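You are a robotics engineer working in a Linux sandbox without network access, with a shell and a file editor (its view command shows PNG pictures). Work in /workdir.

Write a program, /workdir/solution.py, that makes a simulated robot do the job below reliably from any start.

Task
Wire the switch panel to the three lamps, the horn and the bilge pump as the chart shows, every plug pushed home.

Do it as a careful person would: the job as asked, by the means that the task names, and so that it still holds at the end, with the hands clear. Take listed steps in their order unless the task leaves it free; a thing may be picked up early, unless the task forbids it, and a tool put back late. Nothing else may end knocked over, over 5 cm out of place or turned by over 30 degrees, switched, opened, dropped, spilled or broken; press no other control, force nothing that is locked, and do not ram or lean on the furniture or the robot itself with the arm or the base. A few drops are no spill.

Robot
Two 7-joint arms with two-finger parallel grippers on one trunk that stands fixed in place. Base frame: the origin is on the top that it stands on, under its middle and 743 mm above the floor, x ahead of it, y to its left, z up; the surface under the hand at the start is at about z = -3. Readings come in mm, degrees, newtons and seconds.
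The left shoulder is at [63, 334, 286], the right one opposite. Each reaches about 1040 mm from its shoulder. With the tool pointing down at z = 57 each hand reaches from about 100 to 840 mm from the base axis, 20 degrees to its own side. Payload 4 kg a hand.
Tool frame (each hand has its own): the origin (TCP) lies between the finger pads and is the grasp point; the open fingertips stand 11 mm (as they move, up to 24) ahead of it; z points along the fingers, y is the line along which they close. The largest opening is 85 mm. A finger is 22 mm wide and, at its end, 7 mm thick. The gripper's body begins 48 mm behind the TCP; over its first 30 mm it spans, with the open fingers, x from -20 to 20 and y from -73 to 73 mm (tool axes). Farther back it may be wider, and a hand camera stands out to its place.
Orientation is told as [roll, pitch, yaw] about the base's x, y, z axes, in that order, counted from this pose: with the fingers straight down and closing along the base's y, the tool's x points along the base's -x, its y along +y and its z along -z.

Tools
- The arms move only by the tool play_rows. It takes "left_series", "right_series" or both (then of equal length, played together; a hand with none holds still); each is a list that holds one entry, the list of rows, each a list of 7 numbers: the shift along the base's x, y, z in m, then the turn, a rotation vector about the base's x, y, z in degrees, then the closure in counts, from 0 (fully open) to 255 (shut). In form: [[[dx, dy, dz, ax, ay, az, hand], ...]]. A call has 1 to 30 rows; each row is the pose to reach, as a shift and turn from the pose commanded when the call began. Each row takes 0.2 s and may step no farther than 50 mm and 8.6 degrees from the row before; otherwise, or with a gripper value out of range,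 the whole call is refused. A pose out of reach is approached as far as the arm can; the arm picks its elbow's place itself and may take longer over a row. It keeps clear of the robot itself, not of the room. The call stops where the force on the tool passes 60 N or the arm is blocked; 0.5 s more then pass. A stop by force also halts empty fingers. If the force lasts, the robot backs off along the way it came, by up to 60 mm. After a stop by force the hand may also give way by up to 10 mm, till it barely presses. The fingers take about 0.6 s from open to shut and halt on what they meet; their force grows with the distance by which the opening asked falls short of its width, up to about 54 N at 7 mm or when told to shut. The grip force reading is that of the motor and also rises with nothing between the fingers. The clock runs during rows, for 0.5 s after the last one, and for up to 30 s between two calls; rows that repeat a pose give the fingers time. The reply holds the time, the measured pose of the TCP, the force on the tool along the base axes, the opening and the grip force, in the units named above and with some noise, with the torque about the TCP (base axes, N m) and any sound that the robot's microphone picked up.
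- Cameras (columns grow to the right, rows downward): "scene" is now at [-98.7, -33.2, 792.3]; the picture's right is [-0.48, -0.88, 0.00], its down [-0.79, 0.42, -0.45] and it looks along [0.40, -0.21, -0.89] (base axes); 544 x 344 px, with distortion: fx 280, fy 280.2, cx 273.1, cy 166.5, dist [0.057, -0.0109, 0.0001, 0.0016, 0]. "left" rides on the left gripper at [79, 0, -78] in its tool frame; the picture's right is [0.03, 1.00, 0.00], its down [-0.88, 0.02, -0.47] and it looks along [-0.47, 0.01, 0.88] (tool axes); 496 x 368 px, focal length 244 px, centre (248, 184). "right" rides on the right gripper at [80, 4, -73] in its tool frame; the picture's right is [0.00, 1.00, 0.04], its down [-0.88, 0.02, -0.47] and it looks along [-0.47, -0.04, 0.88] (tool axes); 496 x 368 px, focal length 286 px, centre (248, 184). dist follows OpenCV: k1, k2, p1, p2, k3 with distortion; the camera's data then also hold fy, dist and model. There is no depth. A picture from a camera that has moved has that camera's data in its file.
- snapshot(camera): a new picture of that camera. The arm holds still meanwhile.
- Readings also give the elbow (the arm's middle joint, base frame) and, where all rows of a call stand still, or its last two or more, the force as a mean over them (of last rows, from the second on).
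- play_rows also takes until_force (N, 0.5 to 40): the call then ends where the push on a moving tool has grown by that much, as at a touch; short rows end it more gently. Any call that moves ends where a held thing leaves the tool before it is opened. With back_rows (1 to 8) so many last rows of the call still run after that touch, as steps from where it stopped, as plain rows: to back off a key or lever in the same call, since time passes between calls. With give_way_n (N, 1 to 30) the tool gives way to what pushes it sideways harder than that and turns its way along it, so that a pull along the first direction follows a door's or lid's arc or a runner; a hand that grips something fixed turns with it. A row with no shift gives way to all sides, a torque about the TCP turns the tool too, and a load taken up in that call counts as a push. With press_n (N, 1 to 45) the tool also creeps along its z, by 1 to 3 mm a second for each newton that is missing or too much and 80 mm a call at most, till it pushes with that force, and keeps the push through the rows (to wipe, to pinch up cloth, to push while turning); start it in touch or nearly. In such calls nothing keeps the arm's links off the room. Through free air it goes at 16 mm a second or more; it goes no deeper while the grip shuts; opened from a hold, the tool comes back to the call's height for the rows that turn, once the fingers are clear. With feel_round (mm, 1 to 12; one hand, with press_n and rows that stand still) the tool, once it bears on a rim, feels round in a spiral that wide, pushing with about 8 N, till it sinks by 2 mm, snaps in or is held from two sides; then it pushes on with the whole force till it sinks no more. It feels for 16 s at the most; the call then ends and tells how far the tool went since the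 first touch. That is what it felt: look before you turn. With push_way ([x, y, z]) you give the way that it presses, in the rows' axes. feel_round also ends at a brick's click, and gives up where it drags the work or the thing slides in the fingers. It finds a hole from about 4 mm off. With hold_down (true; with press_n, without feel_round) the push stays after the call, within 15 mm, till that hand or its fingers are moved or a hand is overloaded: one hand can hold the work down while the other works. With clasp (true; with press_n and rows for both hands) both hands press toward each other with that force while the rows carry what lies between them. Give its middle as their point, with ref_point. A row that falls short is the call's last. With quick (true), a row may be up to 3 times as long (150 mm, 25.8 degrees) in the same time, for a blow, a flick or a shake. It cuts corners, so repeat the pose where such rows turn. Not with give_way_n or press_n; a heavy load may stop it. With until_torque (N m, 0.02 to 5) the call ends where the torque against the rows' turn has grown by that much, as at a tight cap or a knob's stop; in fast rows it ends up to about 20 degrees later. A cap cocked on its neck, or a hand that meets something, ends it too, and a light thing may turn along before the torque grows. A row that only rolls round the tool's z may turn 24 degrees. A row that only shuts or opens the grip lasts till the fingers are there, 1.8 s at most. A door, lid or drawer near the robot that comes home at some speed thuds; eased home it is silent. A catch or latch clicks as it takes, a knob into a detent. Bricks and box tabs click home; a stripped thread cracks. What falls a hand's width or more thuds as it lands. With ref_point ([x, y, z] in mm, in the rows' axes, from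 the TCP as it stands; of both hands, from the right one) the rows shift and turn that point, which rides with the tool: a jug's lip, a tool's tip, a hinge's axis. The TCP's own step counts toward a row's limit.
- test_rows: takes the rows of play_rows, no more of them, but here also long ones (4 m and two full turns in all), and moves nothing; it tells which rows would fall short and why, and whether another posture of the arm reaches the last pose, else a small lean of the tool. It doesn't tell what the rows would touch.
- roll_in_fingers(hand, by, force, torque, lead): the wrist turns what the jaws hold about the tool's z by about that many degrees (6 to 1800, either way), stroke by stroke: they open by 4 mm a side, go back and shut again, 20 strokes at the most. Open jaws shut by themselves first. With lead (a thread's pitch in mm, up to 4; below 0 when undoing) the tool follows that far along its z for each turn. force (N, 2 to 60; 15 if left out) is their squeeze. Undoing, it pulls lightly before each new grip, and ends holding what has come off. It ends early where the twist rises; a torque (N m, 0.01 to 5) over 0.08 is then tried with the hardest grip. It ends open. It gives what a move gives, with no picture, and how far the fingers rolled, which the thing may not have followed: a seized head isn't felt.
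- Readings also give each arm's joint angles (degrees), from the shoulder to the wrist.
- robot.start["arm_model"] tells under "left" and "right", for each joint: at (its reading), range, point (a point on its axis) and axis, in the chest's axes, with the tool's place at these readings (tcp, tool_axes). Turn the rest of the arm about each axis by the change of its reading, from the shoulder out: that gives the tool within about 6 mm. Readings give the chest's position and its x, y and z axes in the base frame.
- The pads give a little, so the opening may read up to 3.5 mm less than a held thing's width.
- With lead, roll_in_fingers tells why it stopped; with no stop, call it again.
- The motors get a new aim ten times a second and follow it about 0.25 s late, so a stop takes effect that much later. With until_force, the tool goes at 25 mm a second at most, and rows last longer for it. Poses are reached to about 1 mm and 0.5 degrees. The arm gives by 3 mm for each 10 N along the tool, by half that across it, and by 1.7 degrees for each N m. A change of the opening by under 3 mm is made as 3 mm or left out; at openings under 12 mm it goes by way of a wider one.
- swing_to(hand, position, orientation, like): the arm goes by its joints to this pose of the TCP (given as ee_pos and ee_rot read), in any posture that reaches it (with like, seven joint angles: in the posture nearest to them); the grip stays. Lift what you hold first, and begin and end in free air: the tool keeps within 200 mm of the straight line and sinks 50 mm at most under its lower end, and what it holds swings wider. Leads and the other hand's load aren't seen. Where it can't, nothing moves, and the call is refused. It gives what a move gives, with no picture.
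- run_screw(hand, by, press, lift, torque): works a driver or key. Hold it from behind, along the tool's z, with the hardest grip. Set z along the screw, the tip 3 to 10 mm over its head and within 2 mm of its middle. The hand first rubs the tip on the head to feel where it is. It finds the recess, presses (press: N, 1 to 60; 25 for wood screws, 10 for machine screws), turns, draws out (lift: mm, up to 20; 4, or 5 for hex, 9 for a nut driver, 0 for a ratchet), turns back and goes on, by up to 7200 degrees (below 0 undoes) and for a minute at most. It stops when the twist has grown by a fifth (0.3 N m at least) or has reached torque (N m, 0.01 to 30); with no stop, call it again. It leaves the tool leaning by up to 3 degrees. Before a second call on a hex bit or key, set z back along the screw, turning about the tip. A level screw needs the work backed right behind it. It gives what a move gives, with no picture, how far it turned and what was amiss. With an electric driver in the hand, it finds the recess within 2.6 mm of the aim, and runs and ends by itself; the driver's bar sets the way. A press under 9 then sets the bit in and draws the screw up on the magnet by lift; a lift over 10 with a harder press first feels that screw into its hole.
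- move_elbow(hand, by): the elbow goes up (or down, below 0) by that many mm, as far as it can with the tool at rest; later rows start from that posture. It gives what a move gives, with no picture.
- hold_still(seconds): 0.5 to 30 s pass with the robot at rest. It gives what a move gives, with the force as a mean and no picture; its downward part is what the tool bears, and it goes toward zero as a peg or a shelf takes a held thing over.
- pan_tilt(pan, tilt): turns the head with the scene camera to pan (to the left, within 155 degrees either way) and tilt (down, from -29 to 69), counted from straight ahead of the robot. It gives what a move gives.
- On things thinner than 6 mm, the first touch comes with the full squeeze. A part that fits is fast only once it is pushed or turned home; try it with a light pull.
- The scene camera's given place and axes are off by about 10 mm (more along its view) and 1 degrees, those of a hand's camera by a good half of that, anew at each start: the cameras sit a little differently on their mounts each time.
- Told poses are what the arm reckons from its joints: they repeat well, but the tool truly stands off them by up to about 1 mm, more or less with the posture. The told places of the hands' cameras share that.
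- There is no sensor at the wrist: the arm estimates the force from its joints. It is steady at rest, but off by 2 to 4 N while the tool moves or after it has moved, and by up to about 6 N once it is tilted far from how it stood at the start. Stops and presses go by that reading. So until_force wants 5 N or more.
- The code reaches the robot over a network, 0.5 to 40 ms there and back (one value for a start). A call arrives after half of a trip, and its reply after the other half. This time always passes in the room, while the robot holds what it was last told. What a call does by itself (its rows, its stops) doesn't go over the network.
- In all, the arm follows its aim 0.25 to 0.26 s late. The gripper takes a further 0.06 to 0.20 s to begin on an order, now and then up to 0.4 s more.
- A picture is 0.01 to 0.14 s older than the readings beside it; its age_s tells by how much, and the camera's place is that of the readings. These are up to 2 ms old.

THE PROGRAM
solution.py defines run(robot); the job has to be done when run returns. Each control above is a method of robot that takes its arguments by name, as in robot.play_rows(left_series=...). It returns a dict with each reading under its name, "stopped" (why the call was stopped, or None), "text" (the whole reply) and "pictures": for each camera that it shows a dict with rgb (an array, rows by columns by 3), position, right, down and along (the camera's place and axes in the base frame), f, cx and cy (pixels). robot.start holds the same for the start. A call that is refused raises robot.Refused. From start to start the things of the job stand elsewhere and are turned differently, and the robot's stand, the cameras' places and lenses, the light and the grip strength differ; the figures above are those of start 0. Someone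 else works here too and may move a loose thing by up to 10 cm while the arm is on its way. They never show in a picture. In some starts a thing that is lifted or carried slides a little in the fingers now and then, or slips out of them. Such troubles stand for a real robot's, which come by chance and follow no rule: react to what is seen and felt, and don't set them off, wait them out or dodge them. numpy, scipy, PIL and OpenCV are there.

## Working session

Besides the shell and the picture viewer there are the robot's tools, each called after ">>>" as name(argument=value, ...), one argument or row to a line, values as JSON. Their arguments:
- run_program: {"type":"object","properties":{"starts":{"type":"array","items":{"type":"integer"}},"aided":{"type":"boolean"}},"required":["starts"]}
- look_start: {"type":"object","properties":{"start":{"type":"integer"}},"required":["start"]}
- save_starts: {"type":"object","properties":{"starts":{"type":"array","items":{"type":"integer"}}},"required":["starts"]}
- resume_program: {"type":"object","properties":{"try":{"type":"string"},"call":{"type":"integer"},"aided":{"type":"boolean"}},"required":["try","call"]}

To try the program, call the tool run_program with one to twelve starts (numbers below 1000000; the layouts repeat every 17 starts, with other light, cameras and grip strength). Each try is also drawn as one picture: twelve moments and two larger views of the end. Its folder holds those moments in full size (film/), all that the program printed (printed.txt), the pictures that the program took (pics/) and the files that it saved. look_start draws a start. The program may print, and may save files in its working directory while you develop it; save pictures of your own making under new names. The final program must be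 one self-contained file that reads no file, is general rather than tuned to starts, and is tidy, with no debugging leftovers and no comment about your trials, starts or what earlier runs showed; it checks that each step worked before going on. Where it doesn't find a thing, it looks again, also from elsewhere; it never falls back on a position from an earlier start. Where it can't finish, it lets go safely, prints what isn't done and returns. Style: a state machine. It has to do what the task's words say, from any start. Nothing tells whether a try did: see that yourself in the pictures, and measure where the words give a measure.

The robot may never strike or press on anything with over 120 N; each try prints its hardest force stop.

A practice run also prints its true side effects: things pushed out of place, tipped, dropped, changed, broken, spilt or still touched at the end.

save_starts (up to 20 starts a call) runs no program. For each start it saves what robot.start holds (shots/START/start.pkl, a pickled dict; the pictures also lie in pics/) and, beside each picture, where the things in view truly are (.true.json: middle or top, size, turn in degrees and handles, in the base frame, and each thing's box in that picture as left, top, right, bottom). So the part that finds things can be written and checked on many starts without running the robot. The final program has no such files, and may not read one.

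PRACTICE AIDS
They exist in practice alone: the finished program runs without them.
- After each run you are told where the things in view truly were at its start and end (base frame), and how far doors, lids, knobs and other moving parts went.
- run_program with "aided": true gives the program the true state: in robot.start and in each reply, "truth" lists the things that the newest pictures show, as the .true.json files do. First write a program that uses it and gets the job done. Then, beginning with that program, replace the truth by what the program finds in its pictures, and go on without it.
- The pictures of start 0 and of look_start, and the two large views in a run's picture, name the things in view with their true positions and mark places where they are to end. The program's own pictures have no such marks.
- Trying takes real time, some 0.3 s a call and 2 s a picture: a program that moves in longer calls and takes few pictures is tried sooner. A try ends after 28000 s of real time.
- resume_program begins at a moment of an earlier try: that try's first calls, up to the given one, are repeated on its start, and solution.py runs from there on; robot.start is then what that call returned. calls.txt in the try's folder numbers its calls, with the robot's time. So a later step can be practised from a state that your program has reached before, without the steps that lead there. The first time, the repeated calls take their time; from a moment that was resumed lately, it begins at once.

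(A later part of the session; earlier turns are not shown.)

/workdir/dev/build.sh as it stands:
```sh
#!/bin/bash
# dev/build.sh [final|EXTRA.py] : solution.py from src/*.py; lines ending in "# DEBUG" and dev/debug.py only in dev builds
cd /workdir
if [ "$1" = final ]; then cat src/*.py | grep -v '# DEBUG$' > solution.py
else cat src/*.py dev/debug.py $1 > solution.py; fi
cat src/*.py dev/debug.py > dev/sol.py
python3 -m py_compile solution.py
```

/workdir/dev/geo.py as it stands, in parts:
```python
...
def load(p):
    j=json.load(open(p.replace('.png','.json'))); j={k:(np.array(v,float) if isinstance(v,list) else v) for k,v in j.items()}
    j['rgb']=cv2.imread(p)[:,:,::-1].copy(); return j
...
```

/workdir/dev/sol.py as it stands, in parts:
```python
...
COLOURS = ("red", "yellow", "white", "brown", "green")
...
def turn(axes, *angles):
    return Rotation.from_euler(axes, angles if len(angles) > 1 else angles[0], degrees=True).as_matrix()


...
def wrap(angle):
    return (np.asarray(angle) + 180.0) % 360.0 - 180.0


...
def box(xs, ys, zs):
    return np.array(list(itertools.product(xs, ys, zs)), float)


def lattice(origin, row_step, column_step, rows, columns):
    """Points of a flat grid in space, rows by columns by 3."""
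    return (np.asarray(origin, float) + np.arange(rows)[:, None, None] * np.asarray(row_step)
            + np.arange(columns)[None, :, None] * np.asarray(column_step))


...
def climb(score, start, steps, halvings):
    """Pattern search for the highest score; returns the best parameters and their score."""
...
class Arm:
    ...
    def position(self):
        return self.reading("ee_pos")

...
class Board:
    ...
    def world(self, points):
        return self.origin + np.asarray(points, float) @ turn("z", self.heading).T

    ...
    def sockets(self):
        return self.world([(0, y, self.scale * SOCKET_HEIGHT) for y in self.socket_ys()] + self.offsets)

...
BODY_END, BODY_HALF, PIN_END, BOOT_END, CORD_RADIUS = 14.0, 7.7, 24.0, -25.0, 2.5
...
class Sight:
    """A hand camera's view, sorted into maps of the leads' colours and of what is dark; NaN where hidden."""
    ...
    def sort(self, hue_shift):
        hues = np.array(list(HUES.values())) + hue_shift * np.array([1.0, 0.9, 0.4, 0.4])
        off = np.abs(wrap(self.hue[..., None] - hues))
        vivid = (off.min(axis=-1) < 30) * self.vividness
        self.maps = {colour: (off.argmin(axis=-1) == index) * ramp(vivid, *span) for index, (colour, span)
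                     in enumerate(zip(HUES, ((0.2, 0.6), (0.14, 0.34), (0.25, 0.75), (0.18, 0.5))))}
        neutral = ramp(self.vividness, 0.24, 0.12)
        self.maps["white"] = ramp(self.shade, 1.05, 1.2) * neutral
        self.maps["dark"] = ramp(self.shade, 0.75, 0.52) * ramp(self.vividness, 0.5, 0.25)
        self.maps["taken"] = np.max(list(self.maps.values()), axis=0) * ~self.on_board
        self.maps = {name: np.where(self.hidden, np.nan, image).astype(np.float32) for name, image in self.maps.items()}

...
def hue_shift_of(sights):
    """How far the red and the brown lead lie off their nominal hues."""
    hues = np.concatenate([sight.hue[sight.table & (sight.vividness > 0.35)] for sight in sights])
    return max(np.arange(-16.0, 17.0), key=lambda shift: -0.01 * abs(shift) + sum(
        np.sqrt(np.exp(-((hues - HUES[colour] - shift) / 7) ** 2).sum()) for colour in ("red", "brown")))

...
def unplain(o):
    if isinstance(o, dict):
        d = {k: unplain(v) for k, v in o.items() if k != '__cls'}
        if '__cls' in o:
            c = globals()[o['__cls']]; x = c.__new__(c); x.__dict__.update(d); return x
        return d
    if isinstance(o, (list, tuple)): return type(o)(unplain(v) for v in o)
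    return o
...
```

View /workdir/view/a.png

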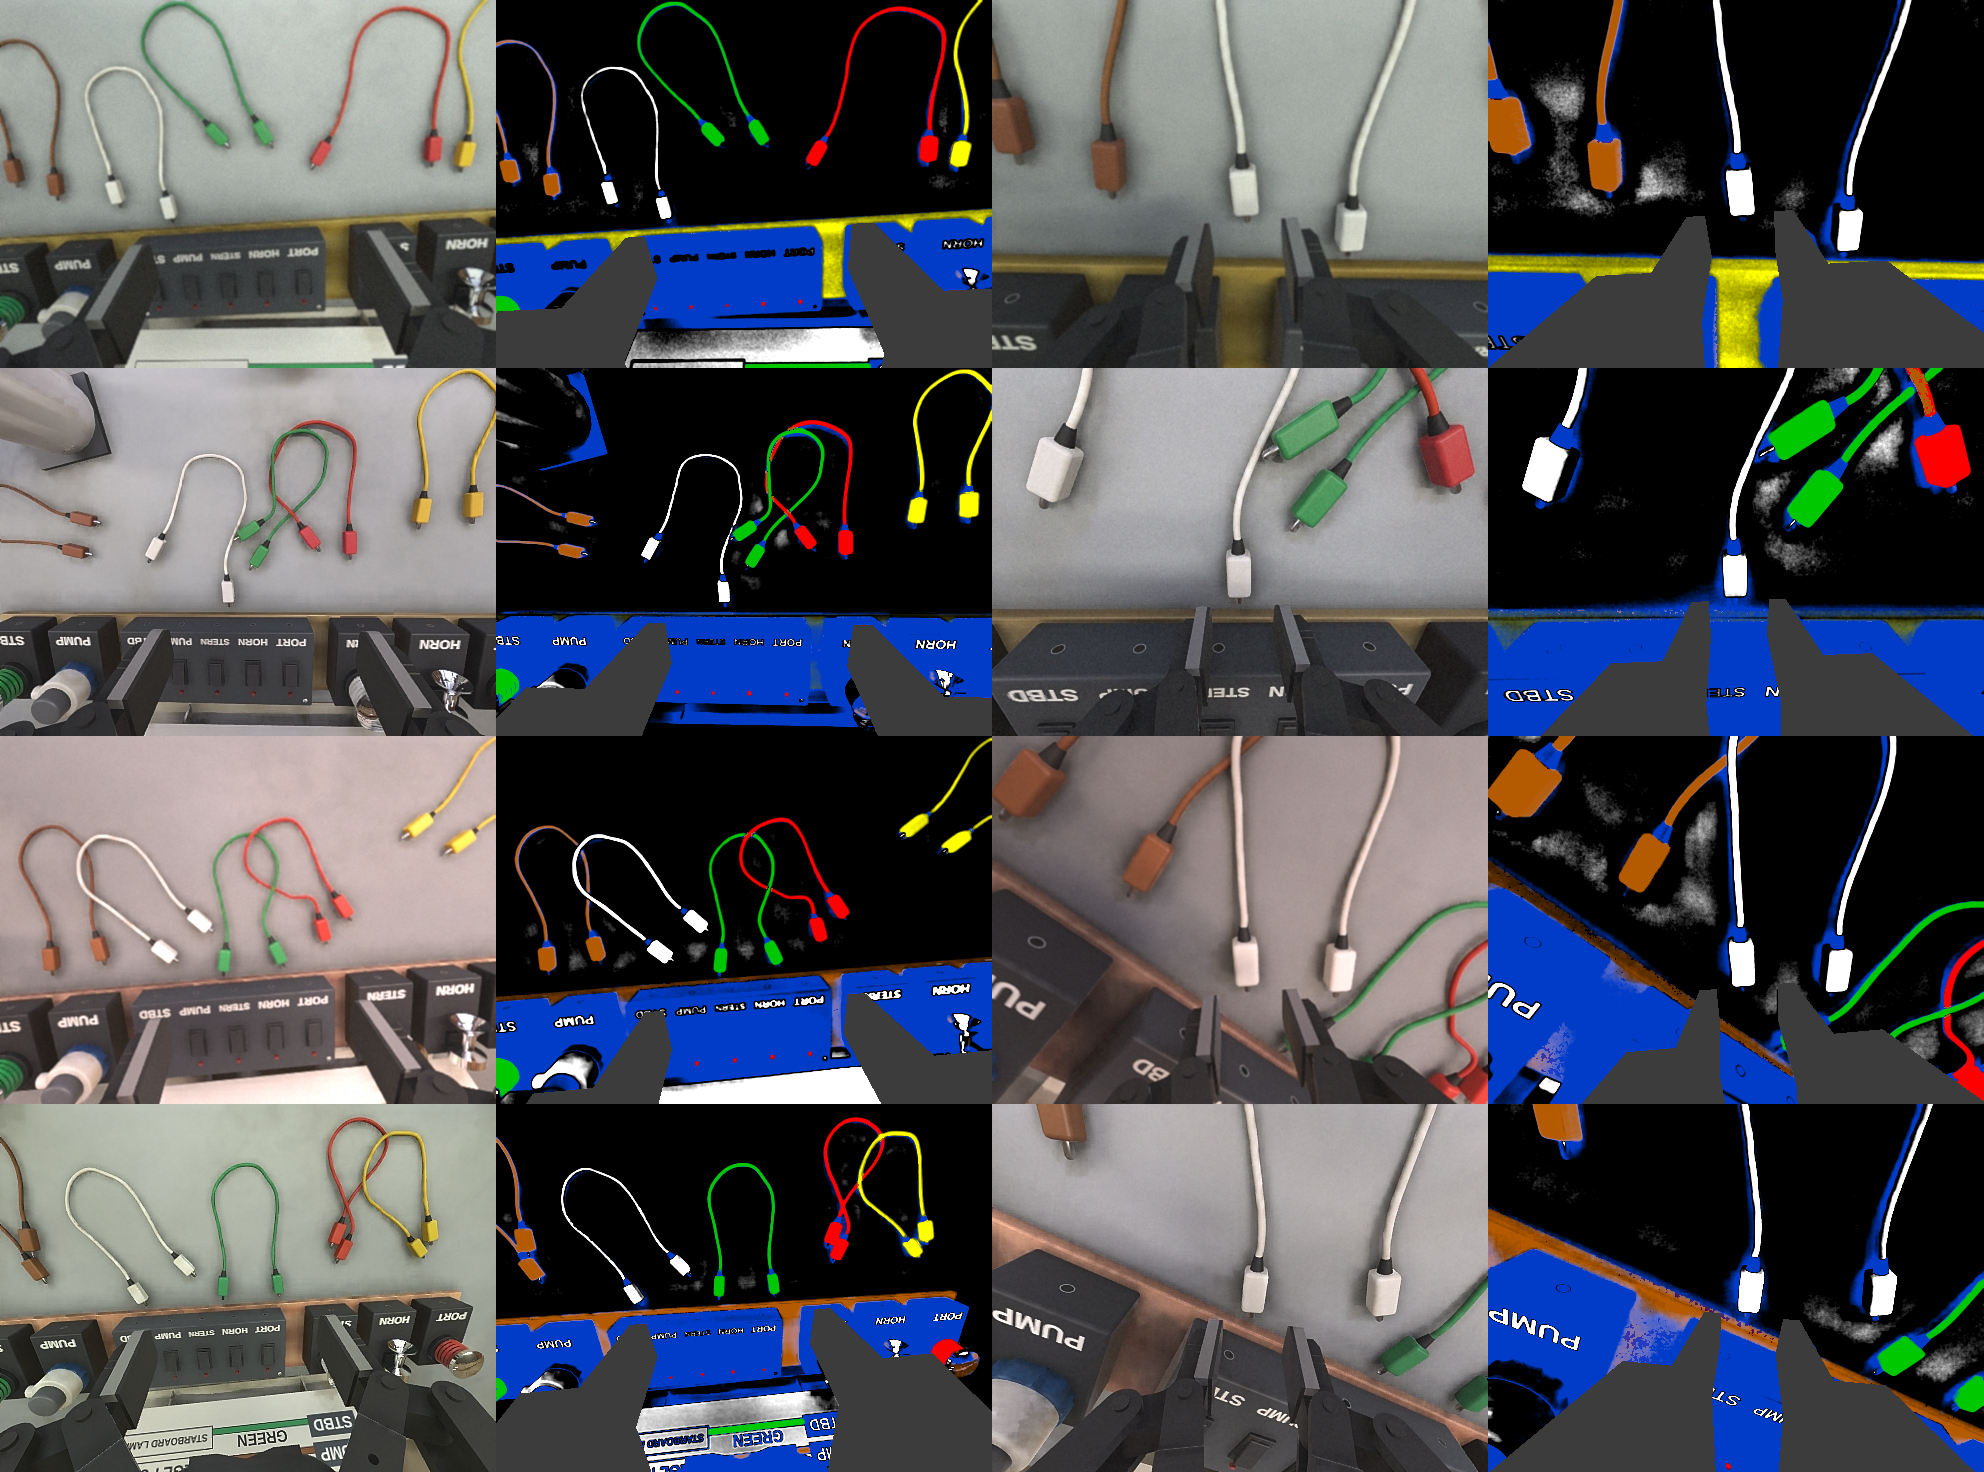

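```bash
cd /workdir && sed -i 's/ramp(self.shade, 1.05, 1.2)/ramp(self.shade, 1.09, 1.25)/;s/ramp(self.shade, 0.75, 0.52)/ramp(self.shade, 0.7, 0.48)/' src/50_leads.py && cat >> src/50_leads.py <<'E'


@dataclass
class Plug:
    colour: str
    position: np.ndarray
    heading: float
    pitch: float = 0.0
    likeness: float = 0.0

    @property
    def frame(self):
        return turn("ZY", self.heading, self.pitch)


def plug_likeness(sights, colour, positions, frames, scale):
    """How well a plug at each of these poses explains the sights that show it whole, from 0 to 1."""
    steps = np.linspace(-3.5, 3.5, 8)
    weights = -steps * np.exp(-steps ** 2 / 6)
    weights /= weights.clip(0).sum()
    rim = np.vstack([box((-10, -5, 0, 5, 10), (-BODY_HALF, BODY_HALF), (7,)), box((BODY_END,), (-4.5, 4.5), (7,)),
                     box((-BODY_END,), (-1.5, 1.5), (6,))])
    outward = np.where(np.abs(rim[:, :1]) == BODY_END, np.sign(rim) * (1, 0, 0), np.sign(rim) * (0, 1, 0))
    top, stub = box((-9, -3, 3, 9), (-4, 0, 4), (BODY_HALF,)), box((-28, -31), (0,), (1,))
    boot = box((-18.5, -20, -21.5), (-1, 1), (2,))
    total, count = np.zeros(len(positions)), np.zeros(len(positions))

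    def at(sight, name, points):
        return sight.at(name, positions[:, None] + scale * points @ frames.transpose(0, 2, 1))

    for sight in sights:
        camera = ((sight.view.position - positions)[:, None] @ frames)[:, 0]
        edges = np.repeat(rim[None], len(positions), axis=0)
        edges[..., :-2, 2] *= np.where(((camera[:, None] - rim) * outward).sum(axis=-1) > 0, -1, 1)[:, :-2]
        across = (edges[:, :, None] + steps[:, None] * outward[:, None]).reshape(len(positions), -1, 3)
        contrast = at(sight, colour, across).reshape(len(positions), -1, len(steps)) @ weights
        likeness = (0.4 * contrast.mean(axis=1) + 0.25 * at(sight, colour, top).mean(axis=1)
                    + 0.25 * at(sight, "dark", boot).mean(axis=1) + 0.1 * at(sight, colour, stub).mean(axis=1))
        weight = np.isfinite(likeness) / (camera ** 2).sum(axis=-1)
        total, count = total + weight * np.nan_to_num(likeness), count + weight
    return total / (count + 1e-12)


def fit_plug(sights, board, guess, steps=(2.0, 2.0, 2.0, 8.0, 6.0)):
    """The plug's pose near a guess; it lies flat on the table unless the sights show otherwise."""
    rest = board.origin[2] + BODY_HALF * board.scale

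    def plug_at(p):
        return replace(guess, position=guess.position + turn("z", guess.heading) @ p[:3],
                       heading=guess.heading + p[3], pitch=guess.pitch + p[4])

    def score(p):
        plug = plug_at(p)
        lift, tilt = plug.position[2] - rest, abs(np.sin(np.radians(plug.pitch))) * BODY_END
        return (plug_likeness(sights, plug.colour, plug.position[None], plug.frame[None], board.scale)[0]
                - 0.03 * np.tanh(abs(lift) / 3) - 0.03 * np.tanh(tilt / 3) - 0.05 * max(tilt - lift, 0))

    best, likeness = climb(score, np.zeros(5), steps, 4)
    return replace(plug_at(best), likeness=likeness)


class Survey:
    """What several sights show of the table before the board."""

    def __init__(self, sights, board, seated):
        self.sights, self.board = sights, board
        self.plugs = [plug for colour in COLOURS for plug in self.find_plugs(colour, seated)]

    def agreed(self, name, points, unseen=0.0):
        """The least value of a map among the sights that show each point."""
        return np.nan_to_num(np.fmin.reduce([sight.at(name, points) for sight in self.sights]), nan=unseen)

    def layer(self, height, cell=2.0):
        return self.board.world(lattice((-14, 540, height), (-cell, 0, 0), (0, -cell, 0),
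                                        int(380 / cell), int(1000 / cell)))

    def find_plugs(self, colour, seated):
        """The loose plugs of a colour; `seated` holds the plugs that are known to be in sockets."""
        known = [plug for plug in seated if plug.colour == colour]
        middles = []
        for height in BODY_HALF + np.array([0.0, 7.0, 15.0, 24.0]) if len(known) < 2 else ():
            grid = self.layer(height)
            filled = cv2.blur(self.agreed(colour, grid), (5, 5))
            middles += list(grid[filled > 0.8][::1 if height == BODY_HALF else 3])
        if not middles:
            return []
        middles = np.array(middles[::1 + len(middles) // 1000])
        headings = np.tile(np.arange(0.0, 360.0, 15.0), len(middles))
        middles = np.repeat(middles, 24, axis=0)
        scores = plug_likeness(self.sights, colour, middles, turn("z", headings), self.board.scale)
        found = []
        for _ in range(4):
            for plug in known + found:
                scores[np.linalg.norm(middles - plug.position, axis=-1) < 14] = 0
            best = scores.argmax()
            if scores[best] < 0.4 or len(known + found) == 2:
                break
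            scores[np.linalg.norm(middles - middles[best], axis=-1) < 10] = 0
            plug = fit_plug(self.sights, self.board, Plug(colour, middles[best], headings[best]))
            if plug.likeness > 0.55 and all(np.linalg.norm(plug.position - other.position) > 13
                                            for other in known + found):
                found.append(plug)
        return found
E
dev/build.sh; cat > dev/t_plug.py <<'E'
import sys,pickle,time;sys.path.insert(0,'dev')
from sol import *
D=unplain(pickle.load(open('view/data7.pkl','rb')))
def err(p,T):
    t=min([t for t in T if t['name']==p.colour+' plug'],key=lambda t:np.linalg.norm(t['centre']-p.position))
    return np.r_[(p.position-t['centre'])@turn('z',p.heading),wrap(p.heading-t['yaw']-90),p.pitch,p.likeness*10]
for s,(b,K) in D.items():
    t=time.time();O=[Sight(k['view'],b) for k in K if k['tag']=='over'];sh=hue_shift_of(O)
    for o in O:o.sort(sh)
    S=Survey(O,b,[]);T=K[1]['things'];E=np.array([err(p,T) for p in S.plugs])
    print(s,len(E),'%.1fs'%(time.time()-t),'min',E.min(0),'max',E.max(0))
    C=[]
    for k in K:
        if k['tag']=='close':
            t=k['plug'];p=min(S.plugs,key=lambda p:np.linalg.norm(t['centre']-p.position));C.append(err(fit_plug([Sight(k['view'],b,sh)]+O,b,p),T))
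    C=np.array(C);print('   close   min',C.min(0),'max',C.max(0),'mean',C.mean(0))
E
python3 dev/t_plug.py
```

```text
3 10 1.3s min [-1.1 -0.7 -0.4 -2.  -1.5  7.7] max [1.  0.5 0.1 1.  0.  8.7]
   close   min [-1.2 -0.6 -0.4 -1.  -1.5  8.8] max [0.4 0.4 0.1 0.  0.  9.4] mean [-0.6 -0.2 -0.3 -0.6 -0.4  9.1]
4 10 1.2s min [-1.6 -0.8  0.6 -1.   0.   7.9] max [0.8 0.8 0.9 2.  0.  9.1]
   close   min [-2.  -0.   0.9 -1.  -0.8  9.1] max [-0.4  0.8  0.9  2.   0.   9.5] mean [-1.1  0.4  0.9  0.2 -0.3  9.3]
5 10 1.2s min [-0.9  0.2 -0.3 -1.  -2.2  8.3] max [1.1 1.7 0.9 1.  0.  9. ]
   close   min [-1.1 -0.2 -0.3 -2.  -0.8  8.8] max [0.4 1.7 0.2 1.  0.  9.1] mean [-0.4  0.6 -0.3 -0.9 -0.1  9. ]
6 10 1.3s min [-1.9 -1.1 -0.5 -3.  -1.5  8.2] max [0.2 0.8 0.  1.  0.8 9.3]
   close   min [-1.9 -0.5 -0.5 -1.  -1.5  8.9] max [-0.2  1.1  0.   1.   0.   9.3] mean [-0.9  0.1 -0.2 -0.1 -0.5  9.2]
8 10 1.2s min [-3.3 -0.5  0.1 -3.   0.   8.2] max [1.2 1.2 6.3 1.  0.  8.9]
   close   min [-4.3  0.1  0.1 -3.  -0.8  8.6] max [1.2 1.2 5.3 1.  0.  9.3] mean [-0.8  0.5  0.6 -0.5 -0.2  9. ]
10 10 1.3s min [-6.1 -1.5 -0.5 -3.  -3.   8.6] max [-0.6  0.3 15.7  1.   0.   9.2]
   close   min [-2.  -0.4 -0.3 -2.  -3.   8.7] max [-0.7  0.6  1.   3.   0.   9.5] mean [-1.5  0.   0.3  0.1 -0.7  9.2]
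14 10 1.2s min [-2.   0.2 -1.8 -2.  -4.5  8.1] max [1.2 1.2 0.7 2.  0.8 9. ]
   close   min [-2.2 -0.8 -2.3 -2.  -4.5  8.8] max [0.9 0.7 0.7 2.  0.  9.2] mean [-0.3  0.  -0.5 -0.2 -1.   9. ]
1003 10 1.1s min [-1.8 -1.1 -0.5 -2.  -1.5  8. ] max [  0.9   0.6   0.5 174.    0.    9. ]
   close   min [-1.3 -0.4 -0.5 -2.  -0.8  8.9] max [0.4 0.2 0.5 2.  0.  9.3] mean [-0.2 -0.1  0.4  0.  -0.2  9.1]
```

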